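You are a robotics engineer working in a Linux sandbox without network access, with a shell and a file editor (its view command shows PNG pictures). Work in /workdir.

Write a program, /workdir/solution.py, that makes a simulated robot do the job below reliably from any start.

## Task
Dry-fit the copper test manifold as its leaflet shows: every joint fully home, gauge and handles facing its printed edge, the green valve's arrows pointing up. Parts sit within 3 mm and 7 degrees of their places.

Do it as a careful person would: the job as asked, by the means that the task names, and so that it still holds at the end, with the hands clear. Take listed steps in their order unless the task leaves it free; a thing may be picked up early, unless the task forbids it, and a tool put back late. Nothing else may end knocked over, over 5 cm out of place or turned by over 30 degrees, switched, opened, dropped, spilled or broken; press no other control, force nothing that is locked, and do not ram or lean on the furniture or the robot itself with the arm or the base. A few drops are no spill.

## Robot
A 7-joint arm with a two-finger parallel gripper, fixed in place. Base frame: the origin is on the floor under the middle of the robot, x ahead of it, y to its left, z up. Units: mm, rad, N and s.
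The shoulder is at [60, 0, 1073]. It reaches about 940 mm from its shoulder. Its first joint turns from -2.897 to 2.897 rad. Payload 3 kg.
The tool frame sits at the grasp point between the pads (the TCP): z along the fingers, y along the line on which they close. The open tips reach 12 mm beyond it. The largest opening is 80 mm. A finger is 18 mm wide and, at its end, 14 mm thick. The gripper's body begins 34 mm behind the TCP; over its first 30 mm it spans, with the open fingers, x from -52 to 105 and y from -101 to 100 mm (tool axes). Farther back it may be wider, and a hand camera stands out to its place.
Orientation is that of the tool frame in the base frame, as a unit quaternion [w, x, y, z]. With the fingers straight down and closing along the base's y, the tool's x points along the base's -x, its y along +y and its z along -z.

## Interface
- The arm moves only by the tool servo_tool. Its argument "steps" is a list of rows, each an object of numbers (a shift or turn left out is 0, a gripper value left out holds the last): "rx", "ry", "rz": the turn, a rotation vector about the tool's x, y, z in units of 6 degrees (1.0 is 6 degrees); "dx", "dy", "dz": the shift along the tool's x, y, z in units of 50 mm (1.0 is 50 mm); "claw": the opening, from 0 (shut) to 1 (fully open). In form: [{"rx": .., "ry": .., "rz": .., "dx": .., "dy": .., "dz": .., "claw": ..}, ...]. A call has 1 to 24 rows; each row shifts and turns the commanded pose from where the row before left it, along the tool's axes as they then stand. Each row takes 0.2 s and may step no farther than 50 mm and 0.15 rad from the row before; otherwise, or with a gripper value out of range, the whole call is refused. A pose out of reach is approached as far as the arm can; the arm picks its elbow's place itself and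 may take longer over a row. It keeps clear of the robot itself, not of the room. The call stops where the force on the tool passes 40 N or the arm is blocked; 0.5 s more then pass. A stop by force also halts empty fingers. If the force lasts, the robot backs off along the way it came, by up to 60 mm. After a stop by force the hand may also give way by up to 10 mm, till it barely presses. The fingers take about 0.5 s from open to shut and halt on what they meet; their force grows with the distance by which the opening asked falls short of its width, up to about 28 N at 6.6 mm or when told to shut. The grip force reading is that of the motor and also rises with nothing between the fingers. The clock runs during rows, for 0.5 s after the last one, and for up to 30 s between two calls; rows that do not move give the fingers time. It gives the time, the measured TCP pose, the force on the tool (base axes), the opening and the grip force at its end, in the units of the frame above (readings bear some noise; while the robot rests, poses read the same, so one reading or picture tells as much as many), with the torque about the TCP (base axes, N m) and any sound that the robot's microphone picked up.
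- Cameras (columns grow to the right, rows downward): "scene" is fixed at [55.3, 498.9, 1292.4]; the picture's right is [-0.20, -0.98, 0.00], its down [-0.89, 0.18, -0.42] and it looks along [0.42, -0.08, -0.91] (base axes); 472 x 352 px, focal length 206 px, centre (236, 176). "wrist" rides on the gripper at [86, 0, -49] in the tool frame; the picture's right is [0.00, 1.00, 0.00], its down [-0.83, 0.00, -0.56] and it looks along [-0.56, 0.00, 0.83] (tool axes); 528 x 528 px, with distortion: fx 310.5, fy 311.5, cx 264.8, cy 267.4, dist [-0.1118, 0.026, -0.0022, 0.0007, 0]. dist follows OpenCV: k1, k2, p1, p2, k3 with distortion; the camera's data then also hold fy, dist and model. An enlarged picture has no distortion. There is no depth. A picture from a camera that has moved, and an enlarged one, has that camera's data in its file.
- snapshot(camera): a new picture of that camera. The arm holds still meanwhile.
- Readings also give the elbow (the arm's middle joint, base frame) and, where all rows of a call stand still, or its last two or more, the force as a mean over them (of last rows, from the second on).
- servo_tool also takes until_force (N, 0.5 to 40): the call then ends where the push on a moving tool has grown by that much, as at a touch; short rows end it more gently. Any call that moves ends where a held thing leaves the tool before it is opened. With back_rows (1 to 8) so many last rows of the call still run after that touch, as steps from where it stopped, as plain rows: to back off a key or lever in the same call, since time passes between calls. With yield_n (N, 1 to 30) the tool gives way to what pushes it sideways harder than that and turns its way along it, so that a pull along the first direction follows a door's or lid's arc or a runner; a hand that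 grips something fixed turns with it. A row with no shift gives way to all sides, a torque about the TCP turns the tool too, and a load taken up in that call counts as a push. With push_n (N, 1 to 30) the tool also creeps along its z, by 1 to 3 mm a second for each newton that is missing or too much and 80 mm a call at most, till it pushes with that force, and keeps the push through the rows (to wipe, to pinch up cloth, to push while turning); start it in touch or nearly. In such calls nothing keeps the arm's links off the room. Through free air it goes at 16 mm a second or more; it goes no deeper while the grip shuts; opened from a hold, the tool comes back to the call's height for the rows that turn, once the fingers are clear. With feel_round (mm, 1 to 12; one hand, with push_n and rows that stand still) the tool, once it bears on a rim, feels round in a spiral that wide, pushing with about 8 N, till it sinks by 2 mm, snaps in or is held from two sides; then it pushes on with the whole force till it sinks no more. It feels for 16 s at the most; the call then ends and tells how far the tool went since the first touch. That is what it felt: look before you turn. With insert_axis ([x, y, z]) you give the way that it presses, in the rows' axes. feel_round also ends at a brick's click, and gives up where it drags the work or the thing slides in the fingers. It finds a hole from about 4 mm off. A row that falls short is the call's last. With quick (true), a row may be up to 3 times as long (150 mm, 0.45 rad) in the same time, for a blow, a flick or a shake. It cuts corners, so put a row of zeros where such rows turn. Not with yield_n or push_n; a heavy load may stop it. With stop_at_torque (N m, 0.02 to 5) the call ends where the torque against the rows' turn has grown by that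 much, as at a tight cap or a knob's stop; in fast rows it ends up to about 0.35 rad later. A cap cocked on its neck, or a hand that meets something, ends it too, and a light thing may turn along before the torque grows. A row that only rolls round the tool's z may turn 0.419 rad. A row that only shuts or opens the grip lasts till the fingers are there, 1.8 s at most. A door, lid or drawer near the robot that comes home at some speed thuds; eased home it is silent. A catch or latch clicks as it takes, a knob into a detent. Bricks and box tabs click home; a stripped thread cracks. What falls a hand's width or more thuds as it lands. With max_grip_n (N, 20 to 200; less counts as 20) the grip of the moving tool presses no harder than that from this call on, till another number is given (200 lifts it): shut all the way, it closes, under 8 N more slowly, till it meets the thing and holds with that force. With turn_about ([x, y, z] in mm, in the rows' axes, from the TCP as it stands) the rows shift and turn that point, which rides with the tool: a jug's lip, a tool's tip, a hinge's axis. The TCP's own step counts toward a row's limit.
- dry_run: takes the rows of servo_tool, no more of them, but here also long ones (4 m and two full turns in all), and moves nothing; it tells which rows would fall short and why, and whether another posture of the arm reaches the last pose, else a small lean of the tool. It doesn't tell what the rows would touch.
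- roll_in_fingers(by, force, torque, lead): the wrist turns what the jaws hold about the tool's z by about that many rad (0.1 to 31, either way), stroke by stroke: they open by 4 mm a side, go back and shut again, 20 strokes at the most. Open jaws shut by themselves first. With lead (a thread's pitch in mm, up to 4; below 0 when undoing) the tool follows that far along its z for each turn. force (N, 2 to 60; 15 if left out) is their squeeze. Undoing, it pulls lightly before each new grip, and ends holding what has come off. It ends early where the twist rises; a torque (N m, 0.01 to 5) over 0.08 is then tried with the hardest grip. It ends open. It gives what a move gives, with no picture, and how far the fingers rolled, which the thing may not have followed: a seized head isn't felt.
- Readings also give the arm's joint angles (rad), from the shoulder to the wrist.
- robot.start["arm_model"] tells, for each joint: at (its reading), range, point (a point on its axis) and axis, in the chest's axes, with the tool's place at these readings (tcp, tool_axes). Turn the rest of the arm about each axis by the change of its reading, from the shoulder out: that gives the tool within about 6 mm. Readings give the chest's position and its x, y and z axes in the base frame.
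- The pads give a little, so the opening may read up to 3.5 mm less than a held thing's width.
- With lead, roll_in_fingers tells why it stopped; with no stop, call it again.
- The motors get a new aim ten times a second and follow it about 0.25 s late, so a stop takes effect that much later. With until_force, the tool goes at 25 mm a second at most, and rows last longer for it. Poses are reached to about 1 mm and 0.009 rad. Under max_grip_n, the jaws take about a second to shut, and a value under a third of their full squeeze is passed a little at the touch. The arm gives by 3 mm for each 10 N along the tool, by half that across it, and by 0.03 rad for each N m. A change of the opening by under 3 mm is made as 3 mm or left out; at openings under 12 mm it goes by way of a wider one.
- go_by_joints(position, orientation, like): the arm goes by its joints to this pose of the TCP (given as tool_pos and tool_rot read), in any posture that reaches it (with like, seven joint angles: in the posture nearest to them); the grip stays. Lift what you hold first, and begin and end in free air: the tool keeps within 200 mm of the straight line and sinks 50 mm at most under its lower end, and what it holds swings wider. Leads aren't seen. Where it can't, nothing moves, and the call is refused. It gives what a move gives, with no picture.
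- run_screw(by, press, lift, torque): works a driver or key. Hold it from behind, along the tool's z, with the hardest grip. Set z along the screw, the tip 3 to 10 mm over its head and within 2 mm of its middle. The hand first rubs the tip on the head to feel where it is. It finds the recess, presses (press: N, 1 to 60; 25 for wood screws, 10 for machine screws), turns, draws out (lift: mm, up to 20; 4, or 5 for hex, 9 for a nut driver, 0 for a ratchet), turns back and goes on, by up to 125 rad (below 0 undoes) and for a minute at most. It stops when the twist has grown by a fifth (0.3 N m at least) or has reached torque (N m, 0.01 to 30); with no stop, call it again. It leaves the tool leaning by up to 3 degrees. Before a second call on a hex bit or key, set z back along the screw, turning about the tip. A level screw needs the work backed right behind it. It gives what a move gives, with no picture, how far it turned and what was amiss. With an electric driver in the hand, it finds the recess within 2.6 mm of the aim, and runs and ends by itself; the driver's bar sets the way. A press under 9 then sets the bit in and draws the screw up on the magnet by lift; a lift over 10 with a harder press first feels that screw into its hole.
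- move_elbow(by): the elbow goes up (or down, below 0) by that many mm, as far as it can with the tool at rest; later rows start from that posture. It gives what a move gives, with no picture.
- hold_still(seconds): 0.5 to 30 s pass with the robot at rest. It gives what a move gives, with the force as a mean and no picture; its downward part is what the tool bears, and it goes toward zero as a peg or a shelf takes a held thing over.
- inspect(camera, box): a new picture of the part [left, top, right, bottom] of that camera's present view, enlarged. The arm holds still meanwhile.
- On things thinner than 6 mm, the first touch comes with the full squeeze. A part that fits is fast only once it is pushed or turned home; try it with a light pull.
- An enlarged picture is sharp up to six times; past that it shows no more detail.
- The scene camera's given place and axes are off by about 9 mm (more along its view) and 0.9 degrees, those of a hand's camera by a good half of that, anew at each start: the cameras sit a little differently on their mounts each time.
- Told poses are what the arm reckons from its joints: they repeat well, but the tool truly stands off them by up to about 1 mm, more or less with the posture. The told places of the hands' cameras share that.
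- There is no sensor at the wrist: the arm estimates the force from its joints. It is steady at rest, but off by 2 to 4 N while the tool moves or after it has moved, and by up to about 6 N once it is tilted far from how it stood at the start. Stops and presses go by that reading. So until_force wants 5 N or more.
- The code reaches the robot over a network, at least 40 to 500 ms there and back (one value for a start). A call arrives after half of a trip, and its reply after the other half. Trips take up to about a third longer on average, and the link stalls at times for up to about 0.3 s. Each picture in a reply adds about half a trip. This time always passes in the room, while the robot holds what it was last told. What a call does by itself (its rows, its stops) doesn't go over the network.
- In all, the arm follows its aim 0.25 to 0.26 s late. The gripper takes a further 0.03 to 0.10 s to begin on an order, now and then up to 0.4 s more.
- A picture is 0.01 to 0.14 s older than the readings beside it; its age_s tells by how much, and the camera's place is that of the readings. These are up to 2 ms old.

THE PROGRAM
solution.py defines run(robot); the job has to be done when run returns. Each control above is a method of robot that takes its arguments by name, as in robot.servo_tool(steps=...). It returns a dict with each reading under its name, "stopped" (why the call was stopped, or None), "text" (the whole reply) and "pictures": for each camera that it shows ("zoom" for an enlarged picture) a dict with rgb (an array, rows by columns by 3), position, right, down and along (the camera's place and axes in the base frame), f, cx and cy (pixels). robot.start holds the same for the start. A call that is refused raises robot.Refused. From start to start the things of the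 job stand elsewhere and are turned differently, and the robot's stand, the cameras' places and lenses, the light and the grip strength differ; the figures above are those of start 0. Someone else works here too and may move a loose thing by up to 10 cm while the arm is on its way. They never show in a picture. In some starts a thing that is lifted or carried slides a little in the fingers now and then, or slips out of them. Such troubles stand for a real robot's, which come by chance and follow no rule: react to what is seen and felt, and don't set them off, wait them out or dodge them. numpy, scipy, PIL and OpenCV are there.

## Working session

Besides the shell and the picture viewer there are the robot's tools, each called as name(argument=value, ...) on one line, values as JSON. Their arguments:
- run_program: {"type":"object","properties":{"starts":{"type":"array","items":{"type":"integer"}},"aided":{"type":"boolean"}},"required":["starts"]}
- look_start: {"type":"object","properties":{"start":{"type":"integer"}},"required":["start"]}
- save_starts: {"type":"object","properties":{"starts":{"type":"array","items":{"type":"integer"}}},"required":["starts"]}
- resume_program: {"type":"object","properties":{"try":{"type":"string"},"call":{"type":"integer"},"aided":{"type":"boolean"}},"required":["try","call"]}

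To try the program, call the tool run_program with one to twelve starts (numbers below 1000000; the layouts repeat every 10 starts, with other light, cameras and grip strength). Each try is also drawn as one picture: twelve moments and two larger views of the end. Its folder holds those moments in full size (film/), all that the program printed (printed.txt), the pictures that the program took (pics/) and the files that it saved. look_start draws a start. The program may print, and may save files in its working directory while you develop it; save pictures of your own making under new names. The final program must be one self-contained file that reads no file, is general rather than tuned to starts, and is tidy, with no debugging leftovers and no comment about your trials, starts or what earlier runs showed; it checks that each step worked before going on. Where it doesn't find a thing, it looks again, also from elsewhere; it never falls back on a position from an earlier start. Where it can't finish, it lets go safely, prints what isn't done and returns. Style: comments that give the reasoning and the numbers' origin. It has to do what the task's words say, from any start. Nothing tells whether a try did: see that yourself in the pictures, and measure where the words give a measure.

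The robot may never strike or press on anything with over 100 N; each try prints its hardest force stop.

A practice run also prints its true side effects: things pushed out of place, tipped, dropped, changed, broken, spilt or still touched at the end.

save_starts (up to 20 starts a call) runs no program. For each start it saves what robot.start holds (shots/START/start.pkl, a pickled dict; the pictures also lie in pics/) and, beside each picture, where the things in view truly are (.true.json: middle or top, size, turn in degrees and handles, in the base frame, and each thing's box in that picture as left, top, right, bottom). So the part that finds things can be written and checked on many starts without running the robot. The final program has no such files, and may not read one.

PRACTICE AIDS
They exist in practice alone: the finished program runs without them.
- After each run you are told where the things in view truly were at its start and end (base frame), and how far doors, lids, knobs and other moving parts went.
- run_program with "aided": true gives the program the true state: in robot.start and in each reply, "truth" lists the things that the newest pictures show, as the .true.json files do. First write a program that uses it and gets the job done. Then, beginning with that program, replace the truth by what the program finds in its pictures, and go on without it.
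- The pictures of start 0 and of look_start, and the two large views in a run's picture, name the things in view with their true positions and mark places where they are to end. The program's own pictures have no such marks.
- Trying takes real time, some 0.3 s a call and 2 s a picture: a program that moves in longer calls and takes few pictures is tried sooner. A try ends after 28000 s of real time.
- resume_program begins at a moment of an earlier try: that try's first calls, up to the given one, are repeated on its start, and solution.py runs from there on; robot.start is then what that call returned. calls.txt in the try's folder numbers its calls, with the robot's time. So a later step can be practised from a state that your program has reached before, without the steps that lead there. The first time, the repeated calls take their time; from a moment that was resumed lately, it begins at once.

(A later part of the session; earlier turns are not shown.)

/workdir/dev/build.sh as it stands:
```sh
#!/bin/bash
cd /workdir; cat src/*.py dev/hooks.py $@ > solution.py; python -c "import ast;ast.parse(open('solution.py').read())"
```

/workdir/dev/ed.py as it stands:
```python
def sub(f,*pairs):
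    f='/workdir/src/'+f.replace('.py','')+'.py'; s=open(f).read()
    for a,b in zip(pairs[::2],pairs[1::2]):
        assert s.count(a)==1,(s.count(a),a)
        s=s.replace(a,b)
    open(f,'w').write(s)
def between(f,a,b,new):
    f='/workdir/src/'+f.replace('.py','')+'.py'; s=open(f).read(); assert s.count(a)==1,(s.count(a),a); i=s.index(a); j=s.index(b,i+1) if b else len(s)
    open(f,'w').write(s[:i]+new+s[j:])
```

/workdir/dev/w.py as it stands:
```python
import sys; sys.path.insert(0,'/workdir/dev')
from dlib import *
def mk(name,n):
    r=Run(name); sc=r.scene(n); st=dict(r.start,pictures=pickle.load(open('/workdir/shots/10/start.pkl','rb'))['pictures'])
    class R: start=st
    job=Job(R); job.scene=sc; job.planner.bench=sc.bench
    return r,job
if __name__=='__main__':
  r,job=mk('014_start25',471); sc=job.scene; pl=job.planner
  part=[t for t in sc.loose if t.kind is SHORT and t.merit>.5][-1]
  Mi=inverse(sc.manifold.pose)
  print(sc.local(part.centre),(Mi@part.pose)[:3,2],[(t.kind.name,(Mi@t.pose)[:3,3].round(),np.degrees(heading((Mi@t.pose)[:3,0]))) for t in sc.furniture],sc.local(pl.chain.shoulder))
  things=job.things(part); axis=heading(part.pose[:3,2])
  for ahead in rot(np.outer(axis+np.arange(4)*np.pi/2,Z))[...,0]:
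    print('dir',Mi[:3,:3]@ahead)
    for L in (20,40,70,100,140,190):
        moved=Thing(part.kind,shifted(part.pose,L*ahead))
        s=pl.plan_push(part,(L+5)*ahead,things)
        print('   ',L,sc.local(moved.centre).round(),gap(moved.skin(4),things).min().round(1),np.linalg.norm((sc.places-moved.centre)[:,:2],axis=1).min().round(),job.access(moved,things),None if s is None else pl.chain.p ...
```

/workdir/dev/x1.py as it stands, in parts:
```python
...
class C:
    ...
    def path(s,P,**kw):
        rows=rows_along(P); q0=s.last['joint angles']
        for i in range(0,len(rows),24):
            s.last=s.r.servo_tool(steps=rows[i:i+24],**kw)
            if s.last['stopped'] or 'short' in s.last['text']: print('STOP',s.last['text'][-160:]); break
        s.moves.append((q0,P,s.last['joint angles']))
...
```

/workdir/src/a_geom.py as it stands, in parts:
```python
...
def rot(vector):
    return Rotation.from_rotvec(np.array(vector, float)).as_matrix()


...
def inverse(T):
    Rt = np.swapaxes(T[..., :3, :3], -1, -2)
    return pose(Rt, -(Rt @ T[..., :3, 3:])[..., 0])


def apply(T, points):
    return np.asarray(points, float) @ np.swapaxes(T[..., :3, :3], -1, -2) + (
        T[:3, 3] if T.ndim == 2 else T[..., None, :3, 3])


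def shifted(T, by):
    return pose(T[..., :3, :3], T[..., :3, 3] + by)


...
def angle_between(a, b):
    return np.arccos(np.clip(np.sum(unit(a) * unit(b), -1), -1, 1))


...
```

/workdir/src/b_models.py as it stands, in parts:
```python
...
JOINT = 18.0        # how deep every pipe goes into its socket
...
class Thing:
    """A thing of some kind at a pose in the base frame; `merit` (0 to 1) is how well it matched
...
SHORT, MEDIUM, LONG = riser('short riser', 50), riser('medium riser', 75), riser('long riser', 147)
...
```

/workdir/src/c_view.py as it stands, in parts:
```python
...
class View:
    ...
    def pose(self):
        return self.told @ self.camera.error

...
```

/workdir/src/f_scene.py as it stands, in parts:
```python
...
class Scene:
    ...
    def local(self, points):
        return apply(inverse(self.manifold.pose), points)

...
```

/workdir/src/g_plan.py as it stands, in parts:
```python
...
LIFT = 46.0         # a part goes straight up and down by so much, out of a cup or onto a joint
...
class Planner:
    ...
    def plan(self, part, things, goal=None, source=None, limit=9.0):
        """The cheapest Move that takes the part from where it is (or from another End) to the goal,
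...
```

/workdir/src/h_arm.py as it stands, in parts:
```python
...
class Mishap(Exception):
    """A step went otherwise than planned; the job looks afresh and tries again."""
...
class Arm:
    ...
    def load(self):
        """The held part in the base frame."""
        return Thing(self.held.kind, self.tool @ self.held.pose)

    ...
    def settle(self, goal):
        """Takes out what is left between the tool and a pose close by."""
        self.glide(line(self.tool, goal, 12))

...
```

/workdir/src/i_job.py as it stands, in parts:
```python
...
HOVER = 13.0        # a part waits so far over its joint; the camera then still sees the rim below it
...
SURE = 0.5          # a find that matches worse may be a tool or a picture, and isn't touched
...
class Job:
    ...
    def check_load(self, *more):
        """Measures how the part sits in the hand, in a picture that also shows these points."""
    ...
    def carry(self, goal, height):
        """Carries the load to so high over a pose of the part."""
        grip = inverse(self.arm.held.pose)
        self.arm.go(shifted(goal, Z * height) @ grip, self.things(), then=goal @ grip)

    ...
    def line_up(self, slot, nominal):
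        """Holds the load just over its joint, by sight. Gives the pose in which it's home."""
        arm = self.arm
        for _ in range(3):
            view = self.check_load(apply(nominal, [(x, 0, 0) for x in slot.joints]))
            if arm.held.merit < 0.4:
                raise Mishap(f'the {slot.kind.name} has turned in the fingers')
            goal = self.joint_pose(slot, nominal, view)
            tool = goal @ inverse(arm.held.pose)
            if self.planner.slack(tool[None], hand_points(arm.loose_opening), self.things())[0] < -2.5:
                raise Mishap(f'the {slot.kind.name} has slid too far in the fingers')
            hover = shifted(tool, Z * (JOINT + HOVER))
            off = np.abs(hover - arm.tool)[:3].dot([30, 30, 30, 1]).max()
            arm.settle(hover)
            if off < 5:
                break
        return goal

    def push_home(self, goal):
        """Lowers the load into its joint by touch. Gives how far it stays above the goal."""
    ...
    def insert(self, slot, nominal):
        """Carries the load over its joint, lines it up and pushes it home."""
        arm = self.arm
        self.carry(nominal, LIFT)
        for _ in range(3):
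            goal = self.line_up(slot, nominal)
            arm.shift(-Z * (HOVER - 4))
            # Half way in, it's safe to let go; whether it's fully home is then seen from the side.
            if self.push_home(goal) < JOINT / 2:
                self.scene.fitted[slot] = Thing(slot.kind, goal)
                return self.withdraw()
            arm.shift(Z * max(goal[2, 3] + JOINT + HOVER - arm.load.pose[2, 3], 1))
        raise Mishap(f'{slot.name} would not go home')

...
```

View /workdir/view/a.png

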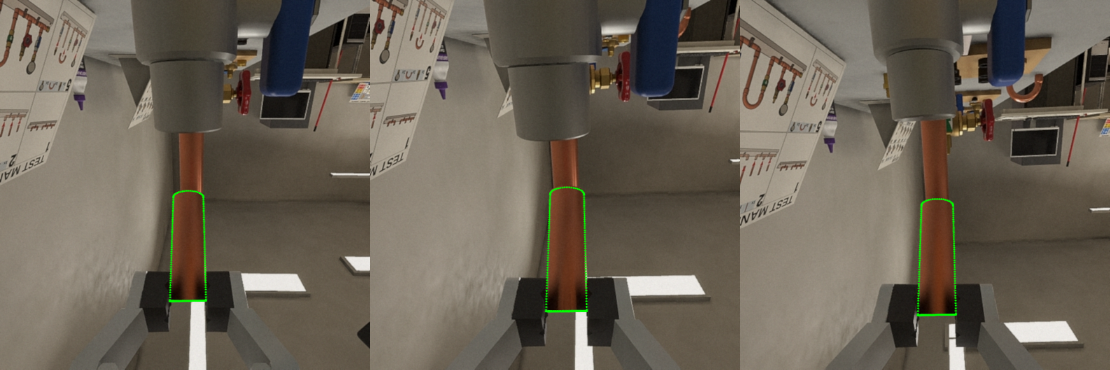

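```bash
cd /workdir; export OMP_NUM_THREADS=1 OPENBLAS_NUM_THREADS=1; cat > dev/e1.py <<'E'
from ed import *
sub('i_job','''        for _ in range(3):
            view = self.check_load(apply(nominal, [(x, 0, 0) for x in slot.joints]))
            if arm.held.merit < 0.4:
                raise Mishap(f'the {slot.kind.name} has turned in the fingers')
''','''        for _ in range(5):
            view = self.check_load(apply(nominal, [(x, 0, 0) for x in slot.joints]))
            if arm.held.merit < SURE:
                raise Mishap(f'the {slot.kind.name} cannot be made out in the fingers')
''','''            hover = shifted(tool, Z * (JOINT + HOVER))
            off = np.abs(hover - arm.tool)[:3].dot([30, 30, 30, 1]).max()
            arm.settle(hover)
            if off < 5:
                break
        return goal
''','''            if angle_between(arm.load.pose[:3, 2], goal[:3, 2]) > 0.2:
                self.carry(nominal, LIFT)       # so wide a turn of the hand needs a planned way
                continue
            hover = shifted(tool, Z * (JOINT + HOVER))
            off = np.abs(hover - arm.tool)[:3].dot([30, 30, 30, 1]).max()
            arm.settle(hover)
            if off < 5:
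                return goal
        raise Mishap(f'the {slot.kind.name} keeps moving in the fingers')
''','''            # Half way in, it's safe to let go; whether it's fully home is then seen from the side.
            if self.push_home(goal) < JOINT / 2:
''','''            # Half way in, it's safe to let go; whether it's fully home is then seen from the side.
            # If it sinks past its place and meets nothing, it has missed the joint.
            if -2.3 < self.push_home(goal) < JOINT / 2:
''')
E
cd dev; python e1.py; cd ..; sed -n 1,176p src/b_models.py
```

```text
# ----------------------------------------------------------------------------- models
# Sizes were measured on the things themselves, in pictures rectified to a millimetre grid.
# A part's frame has its origin at the foot of its axis, z up as it is fitted, and its handle
# or face toward -y.

GREY, COPPER, BRASS, BLUE, RED, GREEN, BLACK, WOOD, TAN, PAPER, LIGHT, DARK, ANY = range(13)
JOINT = 18.0        # how deep every pipe goes into its socket


def round_z(z0, z1, r, colour, x=0.0, y=0.0, r1=None, **more):
    return Cone((x, y, z0), (x, y, z1), r, r if r1 is None else r1, colour, **more)


def round_y(y0, y1, r, colour, z, **more):
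    return Cone((0, y0, z), (0, y1, z), r, r, colour, **more)


def socket(mouth, floor, colour, r=10.5, x=0.0, chamfered=True):
    """A socket shows two circles at its mouth: the outside, and the 16 mm bore or its chamfer."""
    rims = [(0.015, r - 0.1), (0, 9.2)] if chamfered else [(0, r), (0, 8.1)]
    return round_z(mouth, floor, r, colour, x, rims=rims, bore=8.1)


NUT = dict(rims=[], sides=False)    # a hexagon's outline depends on how it's turned


class Site:
    """A stretch of a part, from a to b, that the pads can close on, `width` apart: along `across`,
    or from any side if that is None. `cost` ranks it against the part's other sites."""

    def __init__(self, a, b, width, cost=0.0, across=None):
        self.a, self.b = (Z * end if np.isscalar(end) else np.array(end, float) for end in (a, b))
        self.width, self.cost, self.across = width, cost, across


class Kind:
    """One kind of thing. `mark` is the colour to seek it by; `spins` says that a turn about its
    axis makes no difference; `twin` is the half turn after which it looks and works the same.
    `heft` is its weight against the wheel valve's, and `back` the side to lay it on."""

    def __init__(self, name, solids, mark, sites=(), spins=False, twin=None, heft=0.15, back=-Y, slouch=0.0):
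        self.name, self.shape, self.mark, self.sites, self.spins = name, Shape(solids), mark, sites, spins
        self.heft, self.balance = heft, np.vstack([s.surface(3) for s in solids]).mean(0)
        self.height = self.shape.skin(3)[:, 2].max()
        self.same = [np.eye(4)] + ([] if twin is None else [self.flip(twin)])
        self.standing = rot(X * slouch)     # how it stands on a flat top
        self.lying = rot(np.cross(Z, back) * np.pi / 2) @ rot(np.outer(range(4 if spins else 1), Z) * np.pi / 2)
        self.probes = spread_out(self.shape.skin(5), 48)    # they stand in for it in quick checks

    def flip(self, axis):
        middle = Z * self.height / 2
        return pose(rot(np.pi * axis), middle - rot(np.pi * axis) @ middle)


class Thing:
    """A thing of some kind at a pose in the base frame; `merit` (0 to 1) is how well it matched
    the pictures in which it was found."""

    def __init__(self, kind, where, merit=1.0):
        self.kind, self.pose, self.merit = kind, where, merit

    @property
    def centre(self):
        return apply(self.pose, self.kind.shape.centre)

    def skin(self, pitch):
        return apply(self.pose, self.kind.shape.skin(pitch))

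    def distance(self, points):
        return gap(np.asarray(points), [self], np.inf)


def gap(points, things, within=20):
    """How far each point is from the nearest of these things; it's right up to `within`, at least."""
    xyz = np.ascontiguousarray(points.reshape(-1, 3).T, np.float32)
    least, low, high = np.full(xyz.shape[1], np.inf, np.float32), xyz.min(1), xyz.max(1)
    for thing in things:
        if np.linalg.norm(np.clip(thing.centre, low, high) - thing.centre) < thing.kind.shape.reach + within:
            into = np.float32(inverse(thing.pose))
            np.minimum(least, thing.kind.shape.gap(into[:3, :3] @ xyz + into[:3, 3:]), out=least)
    return least.reshape(points.shape[:-1])


def end_to_end(length):
    """The last resort for a part that lies tight along something."""
    return Site((-7, 0, length / 2), (7, 0, length / 2), length, 2.5, across=Z)


def riser(name, length):
    tube = round_z(0, length, 7.95, COPPER, rims=[(0, 7.95), (1, 7.95), (0, 7.0), (1, 7.0)])
    sites = [Site(max(length - 45, length / 2 - 10), length, 16)]
    sites += [Site(length / 2 - 15, length - 30, 16, 0.3)] if length > 100 else []
    sites += [end_to_end(length)] if length < 70 else []
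    return Kind(name, [tube], COPPER, sites, spins=True, twin=Y)


def arch(degrees):
    """Points on the middle line of the return bend."""
    turn = np.radians(degrees)
    return np.stack([37.5 * np.cos(turn), 0 * turn, 18.9 + 37.5 * np.sin(turn)], -1)


def handwheel():
    """The middle line of the red wheel's rim, which has six lobes."""
    turn = np.linspace(0, 2 * np.pi, 85)
    radius = 19.2 + 2.0 * np.cos(6 * turn) + 0.8 * np.cos(12 * turn)
    return np.column_stack([radius * np.cos(turn), 0 * turn - 55.5, 28 + radius * np.sin(turn)])


SHORT, MEDIUM, LONG = riser('short riser', 50), riser('medium riser', 75), riser('long riser', 147)
COCK = Kind('ball cock', [
    socket(0, 20, GREY), socket(60, 40, GREY), round_z(19.2, 40.8, 14, GREY),
    round_y(-13, -23, 6, GREY, 30, rims=[]), Box((-6.4, -31.9, 9), (6.4, -22.1, 51), BLUE, r=2.9)], BLUE,
    [Site(42, 60, 21, 0.2), Site(18, 42, 28), end_to_end(60)]
    # Across body and handle; a cock that lies rests on its handle, 13 degrees off level.
    + [Site((0, -9, 18), (0, -9, 42), 46.5, 0.6 + abs(tilt), across=rot(Z * tilt) @ Y) for tilt in (0, 0.22, -0.22)],
    twin=Y, heft=0.5)
WHEEL = Kind('wheel valve', [
    socket(0, 20, BRASS, 10.2, chamfered=False), socket(56, 36, BRASS, 10.2, chamfered=False),
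    round_y(12, 8, 10, BRASS, 28, **NUT), round_y(8, -13, 14, BRASS, 28, rims=[]),
    round_y(-13, -21.4, 14.6, BRASS, 28, rims=[]), round_y(-21, -24.5, 13, BRASS, 28, **NUT),
    round_y(-24, -30, 8.4, BRASS, 28, rims=[]), round_y(-30, -41, 9.7, BRASS, 28, **NUT),
    round_y(-41, -47, 3.5, BRASS, 28, **NUT), round_y(-46.5, -51, 6.6, RED, 28, rims=[(0, 6.6)]),
    round_y(-51.5, -57.5, 18, ANY, 28, **NUT), Tube(handwheel(), 4.4, RED)], RED,
    [Site(44, 56, 21), Site((0, 6, 28), (0, -20, 28), 28.5, 0.2), end_to_end(56)]
    + [Site(*handwheel()[[i - 5, i + 5]], 9, 1.2, across=Y) for i in range(0, 84, 7)], twin=Y, heft=1.0, slouch=0.05)
CHECK = Kind('check valve', [
    socket(0, 20, BRASS), socket(58, 38, BRASS), round_z(18.7, 20, 13, BRASS, **NUT),
    round_z(20, 38, 13.25, GREEN), round_z(38, 39.3, 13, BRASS, **NUT)], GREEN,
    [Site(40, 58, 21, 0.2), Site(0, 18, 21, 0.2), Site(18, 40, 26), end_to_end(58)], spins=True, heft=0.4)
TAIL = Kind('hose tail', [
    round_z(0, 21, 7.9, BRASS, rims=[(0, 7.9)]), round_z(21, 31, 10.8, BRASS, **NUT),
    round_z(31, 50, 5.4, BRASS, rims=[(1, 4.7), (1, 3.0)])], BRASS,
    [Site(21, 31, 22), Site(31, 50, 11, 0.5), Site(0, 21, 16, 0.8), end_to_end(50)], spins=True)
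SILENCER = Kind('silencer', [
    socket(0, 18, BRASS), round_z(18, 25, 11.8, BRASS, **NUT),
    round_z(25, 50.5, 11, TAN, r1=7, rims=[(1, 6.7)])], BRASS,
    [Site(18, 25, 24), Site(0, 18, 21, 0.8), end_to_end(51)], spins=True)
GAUGE = Kind('gauge', [
    socket(0, 18, BRASS), round_z(18, 25, 11.8, BRASS, **NUT), round_z(25, 31, 7, BRASS, **NUT),
    round_y(-10, 10.2, 24.9, BLACK, 54.8), round_y(10, 10.3, 24.5, DARK, 54.8, **NUT),
    round_y(-11.5, -10, 24.5, LIGHT, 54.8, rims=[(0, 23.4)], sides=False)], BLACK,
    [Site(48, 72, 22, across=Y), Site((0, -10, 55), (0, 10, 55), 50, 0.4), Site(0, 18, 21, 1.0)], heft=0.5, back=Y)
BEND = Kind('return bend', [Tube(arch(np.linspace(0, 180, 48)), 8.25, COPPER)] + [
    round_z(0, 17.3, 10.1, COPPER, x, rims=[(0.02, 10.1), (1, 10.1), (0, 8.1)], bore=8.1) for x in (-37.5, 37.5)], COPPER,
            [Site(arch(t - 12), arch(t + 12), 16.5, cost) for t, cost in ((90, 0), (50, 0.8), (15, 1.0))]
            + [Site((37.5, 0, 0), (37.5, 0, 19), 20, 1.0)], twin=Z)

# The manifold's frame lies on the bench under the middle socket: x runs from the capped end,
# and the printed edge is at -y.
SOCKETS = (-150.0, -75.0, 0.0, 75.0, 150.0)
MANIFOLD = Kind('manifold', [
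    Box((-199.9, -44.8, -0.5), (199.9, 44.8, 17.8), GREY),
    Cone((-185, 0, 31), (0, 0, 31), 8.3, 8.3, COPPER, rims=[]),
    Cone((75, 0, 31), (150, 0, 31), 8.3, 8.3, COPPER, rims=[]),
    Cone((-202, 0, 31), (-184, 0, 31), 10, 10, BRASS, **NUT)]
    + [socket(59.6, 28, COPPER, 10, x, chamfered=False) for x in SOCKETS]
    + [Cone((x - 18.5, 0, 31), (x + 18.5, 0, 31), 9.8, 9.8, COPPER, rims=[]) for x in SOCKETS[:2]]
    + [Box((x - 7, -y, 18), (x + 7, y, z), ANY, sides=False)
       for x in (-112.5, -37.5, 112.5) for y, z in ((10, 42), (27, 24))]
    + [round_z(18, 21.5, 4.3, ANY, x, y, rims=[(0.3, 4.3)], sides=False)
       for x in (-188, 188) for y in (-33, 33)], COPPER)


def pegs(*places):
    return [round_z(18, 34, 7, TAN, x, y, rims=[(1, 7)]) for x, y in places]


PIPE_BOARD = Kind('pipe board', [Box((-82.5, -125, 0), (82.5, 125, 18), WOOD)] + pegs((-37.5, -90), (37.5, -90))
                  + [round_z(18, 33.5, 12, BLACK, x, y, rims=[(1, 12)], bore=8.5)
                     for x in (-55, 0, 55) for y in (-25, 35, 95)], WOOD)
FITTINGS_BOARD = Kind('fittings board', [Box((-85, -135, 0), (85, 135, 18), WOOD)] + pegs(
    (-39.5, 99), (45, 100), (-44, 30.5), (41, 35), (-45, -84), (40, -94.5)), WOOD)
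# An A3 sheet that leans back by 30 degrees.
```

```bash
cd /workdir; bash dev/build.sh
```

```text
(no output)
```

run_program(starts=[25,51,52,53,54,56,57,58], aided=true)

```text
start 25: the program ran to its end; ended at 1573 s after 555 calls; force stops 0; side effects: none; picture: runs/015_start25/film.png
truly, at the start (base frame, mm): short copper riser middle [115.0, 431.0, 755.0], turned 151.0 degrees; blue ball cock middle [602.0, 275.0, 778.0], turned -134.0 degrees; short copper riser middle [388.0, 598.0, 755.0], turned 110.0 degrees; manifold gauge middle [720.0, 318.0, 770.0], turned 11.0 degrees; medium copper riser middle [274.0, 648.0, 785.0], turned -38.0 degrees; wheel valve middle [395.0, 295.0, 757.0], turned 106.0 degrees; hose tail middle [243.0, 795.0, 755.0], turned 21.0 degrees; medium copper riser middle [231.0, 682.0, 785.0], turned -38.0 degrees; check valve middle [484.0, 262.0, 759.0], turned 81.0 degrees; short copper riser middle [105.0, 702.0, 738.0], turned -129.0 degrees; return bend middle [355.0, 472.0, 782.0], turned -55.0 degrees; long copper riser middle [188.0, 716.0, 821.0], turned -38.0 degrees; short copper riser middle [257.0, 334.0, 755.0], turned 136.0 degrees; blue ball cock middle [296.0, 261.0, 760.0], turned 27.0 degrees; short copper riser middle [298.0, 394.0, 755.0], turned -158.0 degrees; air silencer middle [550.0, 314.0, 774.0], turned -137.0 degrees
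truly, at the end (base frame, mm): short copper riser middle [310.0, 550.0, 871.0], turned 89.0 degrees; blue ball cock middle [304.0, 545.0, 834.0], turned -45.0 degrees; short copper riser middle [311.0, 551.0, 797.0], turned 109.0 degrees; manifold gauge middle [720.0, 318.0, 770.0], turned 11.0 degrees; medium copper riser middle [364.0, 498.0, 810.0], turned 55.0 degrees; wheel valve middle [346.0, 481.0, 856.0], turned -47.0 degrees; hose tail middle [362.0, 496.0, 892.0], turned 172.0 degrees; medium copper riser middle [417.0, 446.0, 809.0], turned -81.0 degrees; check valve middle [417.0, 446.0, 858.0], turned 52.0 degrees; short copper riser middle [522.0, 338.0, 871.0], turned -97.0 degrees; return bend middle [-63.0, 615.0, 763.0], turned -135.0 degrees; long copper riser middle [470.0, 392.0, 845.0], turned -26.0 degrees; short copper riser middle [338.0, 427.0, 738.0], turned 71.0 degrees; blue ball cock middle [516.0, 333.0, 834.0], turned -46.0 degrees; short copper riser middle [523.0, 339.0, 797.0], turned -167.0 degrees; air silencer middle [381.0, 169.0, 755.0], turned 39.0 degrees
132 MISHAP the short riser slipped out of the fingers
464 MISHAP the short riser slipped out of the fingers
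480 MISHAP the hand cannot get at the short riser
484 MISHAP the hand cannot get at the short riser
489 MISHAP the hand cannot get at the short riser
495 MISHAP the hand cannot get at the short riser
499 MISHAP the hand cannot get at the short riser
503 MISHAP the hand cannot get at the short riser
507 MISHAP the hand cannot get at the short riser
512 MISHAP the hand cannot get at the short riser
518 MISHAP the hand cannot get at the short riser
523 MISHAP the hand cannot get at the short riser
529 MISHAP the hand cannot get at the short riser
536 MISHAP the hand cannot get at the short riser
542 MISHAP the hand cannot get at the short riser
549 MISHAP the hand cannot get at the short riser
554 MISHAP the hand cannot get at the short riser
Stopped, since the short riser over socket 3 could not be fitted.
Not done: the short riser over socket 3, the silencer over socket 5, the gauge over socket 1, the return bend over socket 3 and 4.
fitted 12 calls 555 real 1996 cpu 507

start 51: the program ran to its end; ended at 1255 s after 584 calls; force stops 0; side effects: none; picture: runs/015_start51/film.png
truly, at the start (base frame, mm): short copper riser middle [66.0, 592.0, 738.0], turned -135.0 degrees; blue ball cock middle [267.0, 544.0, 779.0], turned 162.0 degrees; short copper riser middle [225.0, 615.0, 774.0], turned -116.0 degrees; manifold gauge middle [473.0, 483.0, 770.0], turned 178.0 degrees; medium copper riser middle [152.0, 760.0, 785.0], turned -45.0 degrees; wheel valve middle [344.0, 342.0, 757.0], turned 163.0 degrees; hose tail middle [78.0, 545.0, 755.0], turned -53.0 degrees; medium copper riser middle [113.0, 799.0, 785.0], turned -45.0 degrees; check valve middle [649.0, 296.0, 777.0], turned 132.0 degrees; short copper riser middle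 [238.0, 734.0, 755.0], turned 47.0 degrees; return bend middle [-56.0, 817.0, 763.0], turned 81.0 degrees; long copper riser middle [74.0, 838.0, 821.0], turned -45.0 degrees; short copper riser middle [257.0, 704.0, 755.0], turned 28.0 degrees; blue ball cock middle [539.0, 137.0, 742.0], turned 39.0 degrees; short copper riser middle [36.0, 684.0, 773.0], turned 4.0 degrees; air silencer middle [535.0, 497.0, 755.0], turned 31.0 degrees
truly, at the end (base frame, mm): short copper riser middle [311.0, 552.0, 894.0], turned 92.0 degrees; blue ball cock middle [198.0, 651.0, 834.0], turned -45.0 degrees; short copper riser middle [416.0, 445.0, 871.0], turned -157.0 degrees; manifold gauge middle [202.0, 658.0, 918.0], turned -45.0 degrees; medium copper riser middle [258.0, 604.0, 810.0], turned -107.0 degrees; wheel valve middle [241.0, 586.0, 856.0], turned -43.0 degrees; hose tail middle [256.0, 602.0, 892.0], turned -62.0 degrees; medium copper riser middle [311.0, 551.0, 809.0], turned -87.0 degrees; check valve middle [311.0, 552.0, 858.0], turned -150.0 degrees; short copper riser middle [205.0, 658.0, 797.0], turned 8.0 degrees; return bend middle [338.0, 525.0, 934.0], turned -45.0 degrees; long copper riser middle [364.0, 498.0, 845.0], turned -50.0 degrees; short copper riser middle [417.0, 445.0, 797.0], turned -9.0 degrees; blue ball cock middle [410.0, 439.0, 834.0], turned -45.0 degrees; short copper riser middle [203.0, 658.0, 871.0], turned -166.0 degrees; air silencer middle [416.0, 444.0, 903.0], turned -52.0 degrees
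The manifold is dry-fitted and checked.
fitted 16 calls 584 real 1653 cpu 195

start 52: the simulator could not run this start; take another

start 53: the program ran to its end; ended at 1304 s after 597 calls; force stops 0; side effects: none; picture: runs/015_start53/film.png
truly, at the start (base frame, mm): short copper riser middle [667.0, 527.0, 755.0], turned 35.0 degrees; blue ball cock middle [464.0, 105.0, 760.0], turned 128.0 degrees; short copper riser middle [516.0, 585.0, 755.0], turned -134.0 degrees; manifold gauge middle [677.0, -32.0, 770.0], turned 105.0 degrees; medium copper riser middle [646.0, 422.0, 785.0], turned -79.0 degrees; wheel valve middle [637.0, -114.0, 765.0], turned -62.0 degrees; hose tail middle [428.0, 573.0, 740.0], turned 17.0 degrees; medium copper riser middle [636.0, 476.0, 785.0], turned -79.0 degrees; check valve middle [608.0, -256.0, 759.0], turned -3.0 degrees; short copper riser middle [381.0, 298.0, 755.0], turned 74.0 degrees; return bend middle [559.0, 139.0, 774.0], turned 70.0 degrees; long copper riser middle [626.0, 530.0, 821.0], turned -79.0 degrees; short copper riser middle [680.0, 284.0, 755.0], turned -157.0 degrees; blue ball cock middle [732.0, -247.0, 760.0], turned 17.0 degrees; short copper riser middle [680.0, 582.0, 755.0], turned -34.0 degrees; air silencer middle [650.0, 116.0, 774.0], turned 85.0 degrees
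truly, at the end (base frame, mm): short copper riser middle [609.0, 20.0, 871.0], turned 61.0 degrees; blue ball cock middle [600.0, 320.0, 834.0], turned -90.0 degrees; manifold gauge middle [608.0, 321.0, 918.0], turned -90.0 degrees; medium copper riser middle [610.0, 245.0, 810.0], turned 177.0 degrees; wheel valve middle [585.0, 245.0, 856.0], turned -91.0 degrees; hose tail middle [607.0, 245.0, 892.0], turned -76.0 degrees; medium copper riser middle [610.0, 170.0, 809.0], turned 115.0 degrees; check valve middle [610.0, 170.0, 858.0], turned -144.0 degrees; short copper riser middle [609.0, 320.0, 871.0], turned -96.0 degrees; return bend middle [610.0, 132.0, 934.0], turned -90.0 degrees; long copper riser middle [610.0, 95.0, 845.0], turned -162.0 degrees; blue ball cock middle [600.0, 20.0, 834.0], turned -90.0 degrees; short copper riser middle [610.0, 170.0, 894.0], turned 116.0 degrees; air silencer middle [608.0, 21.0, 903.0], turned -53.0 degrees; manifold leaflet middle [822.0, 166.0, 863.0], turned -87.0 degrees; fittings board middle [509.0, -138.0, 747.0], turned -87.0 degrees
The manifold is dry-fitted and checked.
fitted 16 calls 597 real 1651 cpu 196

start 54: the program ran to its end; ended at 1766 s after 737 calls; force stops 0; side effects: none; picture: runs/015_start54/film.png
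truly, at the start (base frame, mm): short copper riser middle [302.0, 476.0, 755.0], turned -6.0 degrees; blue ball cock middle [558.0, 29.0, 760.0], turned -57.0 degrees; short copper riser middle [1.0, 724.0, 755.0], turned -132.0 degrees; manifold gauge middle [509.0, 100.0, 788.0], turned 86.0 degrees; medium copper riser middle [244.0, 718.0, 785.0], turned -38.0 degrees; wheel valve middle [670.0, 144.0, 748.0], turned -107.0 degrees; hose tail middle [279.0, 698.0, 755.0], turned 115.0 degrees; medium copper riser middle [201.0, 752.0, 785.0], turned -38.0 degrees; check valve middle [339.0, 335.0, 759.0], turned 99.0 degrees; short copper riser middle [-8.0, 518.0, 755.0], turned -148.0 degrees; return bend middle [194.0, 494.0, 763.0], turned 107.0 degrees; long copper riser middle [157.0, 785.0, 821.0], turned -38.0 degrees; short copper riser middle [288.0, 547.0, 774.0], turned 147.0 degrees; blue ball cock middle [391.0, 189.0, 760.0], turned 37.0 degrees; short copper riser middle [-35.0, 595.0, 755.0], turned -100.0 degrees; air silencer middle [583.0, 456.0, 755.0], turned 118.0 degrees
truly, at the end (base frame, mm): blue ball cock middle [268.0, 581.0, 834.0], turned -45.0 degrees; short copper riser middle [274.0, 587.0, 871.0], turned 39.0 degrees; manifold gauge middle [273.0, 586.0, 918.0], turned -46.0 degrees; medium copper riser middle [328.0, 534.0, 810.0], turned -36.0 degrees; wheel valve middle [310.0, 517.0, 856.0], turned -46.0 degrees; hose tail middle [326.0, 532.0, 892.0], turned -55.0 degrees; medium copper riser middle [382.0, 481.0, 809.0], turned -107.0 degrees; check valve middle [382.0, 481.0, 858.0], turned -87.0 degrees; short copper riser middle [382.0, 481.0, 894.0], turned -148.0 degrees; return bend middle [408.0, 455.0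, 934.0], turned 135.0 degrees; long copper riser middle [435.0, 428.0, 845.0], turned -37.0 degrees; blue ball cock middle [481.0, 368.0, 834.0], turned -46.0 degrees; air silencer middle [486.0, 374.0, 903.0], turned 171.0 degrees; fittings board middle [568.0, 222.0, 747.0], turned -41.0 degrees; manifold leaflet middle [451.0, 744.0, 863.0], turned -50.0 degrees
352 MISHAP the check valve slipped out of the fingers
601 MISHAP the gauge is not where it was seen
The manifold is dry-fitted and checked.
fitted 16 calls 737 real 1861 cpu 235

start 56: the program ran to its end; ended at 1754 s after 676 calls; force stops 0; side effects: none; picture: runs/015_start56/film.png
truly, at the start (base frame, mm): blue ball cock middle [199.0, 365.0, 760.0], turned -72.0 degrees; manifold gauge middle [604.0, 222.0, 788.0], turned 69.0 degrees; medium copper riser middle [230.0, 749.0, 785.0], turned -51.0 degrees; wheel valve middle [538.0, 60.0, 757.0], turned -14.0 degrees; hose tail middle [-12.0, 797.0, 755.0], turned -52.0 degrees; medium copper riser middle [196.0, 792.0, 785.0], turned -51.0 degrees; check valve middle [269.0, 273.0, 759.0], turned -120.0 degrees; short copper riser middle [280.0, 383.0, 755.0], turned 26.0 degrees; return bend middle [45.0, 568.0, 763.0], turned -163.0 degrees; long copper riser middle [162.0, 835.0, 821.0], turned -51.0 degrees; short copper riser middle [92.0, 665.0, 773.0], turned -176.0 degrees; blue ball cock middle [408.0, 285.0, 760.0], turned -23.0 degrees; short copper riser middle [114.0, 829.0, 773.0], turned 0.0 degrees; air silencer middle [319.0, 345.0, 755.0], turned -72.0 degrees; fittings board middle [530.0, 248.0, 747.0], turned -45.0 degrees
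truly, at the end (base frame, mm): short copper riser middle [346.0, 516.0, 894.0], turned -89.0 degrees; blue ball cock middle [445.0, 404.0, 834.0], turned -45.0 degrees; short copper riser middle [451.0, 410.0, 871.0], turned 175.0 degrees; manifold gauge middle [237.0, 620.0, 918.0], turned -45.0 degrees; medium copper riser middle [293.0, 569.0, 809.0], turned 92.0 degrees; wheel valve middle [276.0, 551.0, 856.0], turned -43.0 degrees; hose tail middle [291.0, 567.0, 892.0], turned 76.0 degrees; medium copper riser middle [346.0, 516.0, 809.0], turned 4.0 degrees; check valve middle [346.0, 516.0, 858.0], turned 16.0 degrees; short copper riser middle [452.0, 410.0, 797.0], turned -149.0 degrees; return bend middle [373.0, 490.0, 934.0], turned -45.0 degrees; long copper riser middle [399.0, 463.0, 845.0], turned 151.0 degrees; short copper riser middle [240.0, 622.0, 797.0], turned 106.0 degrees; blue ball cock middle [233.0, 615.0, 834.0], turned -46.0 degrees; short copper riser middle [238.0, 621.0, 871.0], turned 155.0 degrees; air silencer middle [450.0, 409.0, 903.0], turned 62.0 degrees
182 MISHAP the long riser slipped out of the fingers
575 MISHAP the gauge slipped out of the fingers
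The manifold is dry-fitted and checked.
fitted 16 calls 676 real 1830 cpu 214

start 57: the program ran to its end; ended at 1629 s after 655 calls; force stops 0; side effects: none; picture: runs/015_start57/film.png
truly, at the start (base frame, mm): short copper riser middle [536.0, 628.0, 755.0], turned -76.0 degrees; blue ball cock middle [567.0, 28.0, 760.0], turned 8.0 degrees; short copper riser middle [435.0, 545.0, 755.0], turned 12.0 degrees; manifold gauge middle [506.0, -66.0, 788.0], turned 91.0 degrees; medium copper riser middle [695.0, 480.0, 785.0], turned -90.0 degrees; wheel valve middle [745.0, 55.0, 757.0], turned 13.0 degrees; hose tail middle [545.0, 426.0, 755.0], turned 143.0 degrees; medium copper riser middle [695.0, 535.0, 785.0], turned -90.0 degrees; check valve middle [721.0, 154.0, 759.0], turned -31.0 degrees; short copper riser middle [676.0, 324.0, 774.0], turned 37.0 degrees; return bend middle [447.0, 308.0, 763.0], turned 167.0 degrees; long copper riser middle [695.0, 590.0, 821.0], turned -90.0 degrees; short copper riser middle [628.0, 314.0, 774.0], turned 178.0 degrees; blue ball cock middle [428.0, 144.0, 760.0], turned 72.0 degrees; short copper riser middle [749.0, 547.0, 755.0], turned 165.0 degrees; air silencer middle [513.0, -152.0, 773.0], turned 112.0 degrees
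truly, at the end (base frame, mm): short copper riser middle [658.0, 70.0, 871.0], turned 21.0 degrees; blue ball cock middle [650.0, 370.0, 834.0], turned -90.0 degrees; short copper riser middle [658.0, 370.0, 871.0], turned -104.0 degrees; manifold gauge middle [658.0, 370.0, 918.0], turned -91.0 degrees; medium copper riser middle [660.0, 295.0, 809.0], turned -2.0 degrees; wheel valve middle [635.0, 295.0, 856.0], turned -90.0 degrees; hose tail middle [657.0, 295.0, 892.0], turned 47.0 degrees; medium copper riser middle [660.0, 220.0, 809.0], turned -23.0 degrees; check valve middle [660.0, 220.0, 858.0], turned 43.0 degrees; return bend middle [660.0, 182.0, 934.0], turned -90.0 degrees; long copper riser middle [660.0, 145.0, 845.0], turned -83.0 degrees; short copper riser middle [660.0, 370.0, 797.0], turned 86.0 degrees; blue ball cock middle [650.0, 70.0, 834.0], turned -89.0 degrees; short copper riser middle [660.0, 220.0, 894.0], turned -34.0 degrees; air silencer middle [658.0, 70.0, 903.0], turned -24.0 degrees; manifold leaflet middle [922.0, 122.0, 863.0], turned -97.0 degrees
The manifold is dry-fitted and checked.
fitted 16 calls 655 real 1835 cpu 269

start 58: the simulator could not run this start; take another
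```

```bash
cd /workdir; export OMP_NUM_THREADS=1 OPENBLAS_NUM_THREADS=1; sed -n 60,88p dev/cover.py; grep -h "search_near\|MISHAP the .* slipped" runs/01[2-5]*/log.txt | cut -c1-170; cat > dev/w2.py <<'E'
import sys; sys.path.insert(0,'/workdir/dev')
from w import *
r,job=mk('015_start25',481); sc=job.scene; pl=job.planner
part=[t for t in sc.loose if t.kind is SHORT and t.merit>.5][-1]
Mi=inverse(sc.manifold.pose)
print(sc.local(part.centre),(Mi@part.pose)[:3,2],[(t.kind.name,sc.local(t.centre).round(),round(t.merit,2)) for t in sc.loose])
things=job.things(part)
for th in (0,15,30,45,-15,-30,-45,90):
    C=pose(p=part.centre); v=Thing(part.kind,C@pose(rot(Z*np.radians(th)))@inverse(C)@part.pose)
    m=pl.plan(v,things); print(th,m and m.cost,m and m.width)
E
python dev/w2.py
```

```text
        try:
            if arm.held:
                job.put_down=lambda goal:(job.carry(goal,LIFT),arm.settle(goal@inverse(arm.held.pose)),sc.loose.append(arm.load),setattr(rb,'width',0),job.withdraw()); job.unload()
            part=sc.loose[0]
            job.arm.picture=lambda *a:None
            job.tour(part.centre,2,(240,320),(38,52,70),70,part)
            early='early' in story[-1:] 
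            mv,d=job.plan_move(part,SLOTS[0] if early and kind is not SHORT else slot,job.things(part))
            if mv is None: c=part.centre; job.nudge(part); story.append('N'+str((sc.local(part.centre)-sc.local(c)).round()[:2])); continue
            story.append(('F' if d else 'a')+f'{mv.cost:.1f}/{mv.width:.0f}/'+'-'.join(str(round(np.degrees(angle_between((T @ mv.grip)[:3, 2], -Z)))) for T in (mv.source, mv.goal)))
            goal=mv.source@mv.grip; arm.go(goal@pose(p=-STAND_OFF*Z),job.things(),then=goal); arm.open(mv.opening); arm.settle(goal); rb.width=mv.width; arm.shut(); sc.forget(part); arm.held=Thing(kind,inverse(mv.grip))
            arm.shift(Z*LIFT); job.carry(mv.goal,LIFT); arm.settle(mv.goal@mv.grip); rb.width=0
            if d: sc.fitted[slot]=arm.load; job.withdraw(); job.stand_clear(); return True,story
            sc.loose.append(arm.load); job.withdraw()
            if early: sc.fitted={x:Thing(x.kind,Mp@x.pose) for x in SLOTS[:SLOTS.index(slot)]}
        except (Mishap,Lost) as e:
            story.append('!'+str(e)[:22])
            if slot in sc.fitted: return True,story
            fails+='cannot' in str(e)
            if fails>1: break
    return False,story
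if __name__=='__main__':
    n0,n1=map(int,sys.argv[1:3])
    for spec in sys.argv[3:]:
        name,mode=spec.split(':'); kind=[k for k in PARTS if name in k.name][0]; t=time.time(); ok=0; moves=0
        for seed in range(n0,n1):
            good,story=trial(seed,kind,mode); ok+=good; m=sum(isinstance(x,str) and x[0] in 'Fa' for x in story); moves+=m
            if not good or m>2 or any(isinstance(x,str) and x[0] in '!N' for x in story): print('  ',seed,good,*story,flush=True)
        print(spec,ok,'of',n1-n0,'moves',moves,round(time.time()-t),'s',flush=True)
[91 172s] MISHAP the short riser slipped out of the fingers
[101 185s] search_near ((short riser [-12.  96.   8.] 0.86))
[515 662s] search_near ((silencer [277. -21.  43.] 0.80))
[282 458s] search_near ((wheel valve [442. -36.  21.] 0.61) (hose tail [536.  13.  11.] 0.46) (hose tail [621. 119.  10.] 0.46) (hose tail [608. -14.  16.] 0.52))
[295 487s] search_near ()
[158 294s] MISHAP the medium riser slipped out of the fingers
[167 312s] search_near ((medium riser [-288.  161.    8.] 0.93))
[405 500s] search_near ((short riser [ 78. 148.   8.] 0.70))
[242 319s] MISHAP the ball cock slipped out of the fingers
[252 330s] search_near ((ball cock [ 184. -178.   12.] 0.63))
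[303 390s] MISHAP the ball cock slipped out of the fingers
[315 408s] search_near ((ball cock [ 420. -223.   30.] 0.58) (hose tail [608. -11.  16.] 0.45))
[132 988s] MISHAP the short riser slipped out of the fingers
[142 1005s] search_near ((short riser [ -29. -102.   25.] 0.77))
[464 1462s] MISHAP the short riser slipped out of the fingers
[475 1482s] search_near ((short riser [-43. -69.   8.] 0.82))
[352 1302s] MISHAP the check valve slipped out of the fingers
[363 1320s] search_near ((check valve [ 23. -72.  13.] 0.79))
[601 1699s] search_near ()
[182 1086s] MISHAP the long riser slipped out of the fingers
[194 1107s] search_near ((long riser [57.  6. 92.] 0.79))
[575 1702s] MISHAP the gauge slipped out of the fingers
[587 1725s] search_near ((gauge [389. -23.  57.] 0.66))
[-43.1  -69.56   7.92] [-0.9  -0.44 -0.  ] [('gauge', array([304., 124.,  40.]), np.float32(0.65)), ('return bend', array([-460., -219.,   33.]), 1.0), ('silencer', array([ 170., -220.,   26.]), 1.0), ('short riser', array([-43., -70.,   8.]), np.float32(0.85))]
0 None None
15 None None
30 None None
45 None None
-15 None None
-30 None None
-45 None None
90 None None
```

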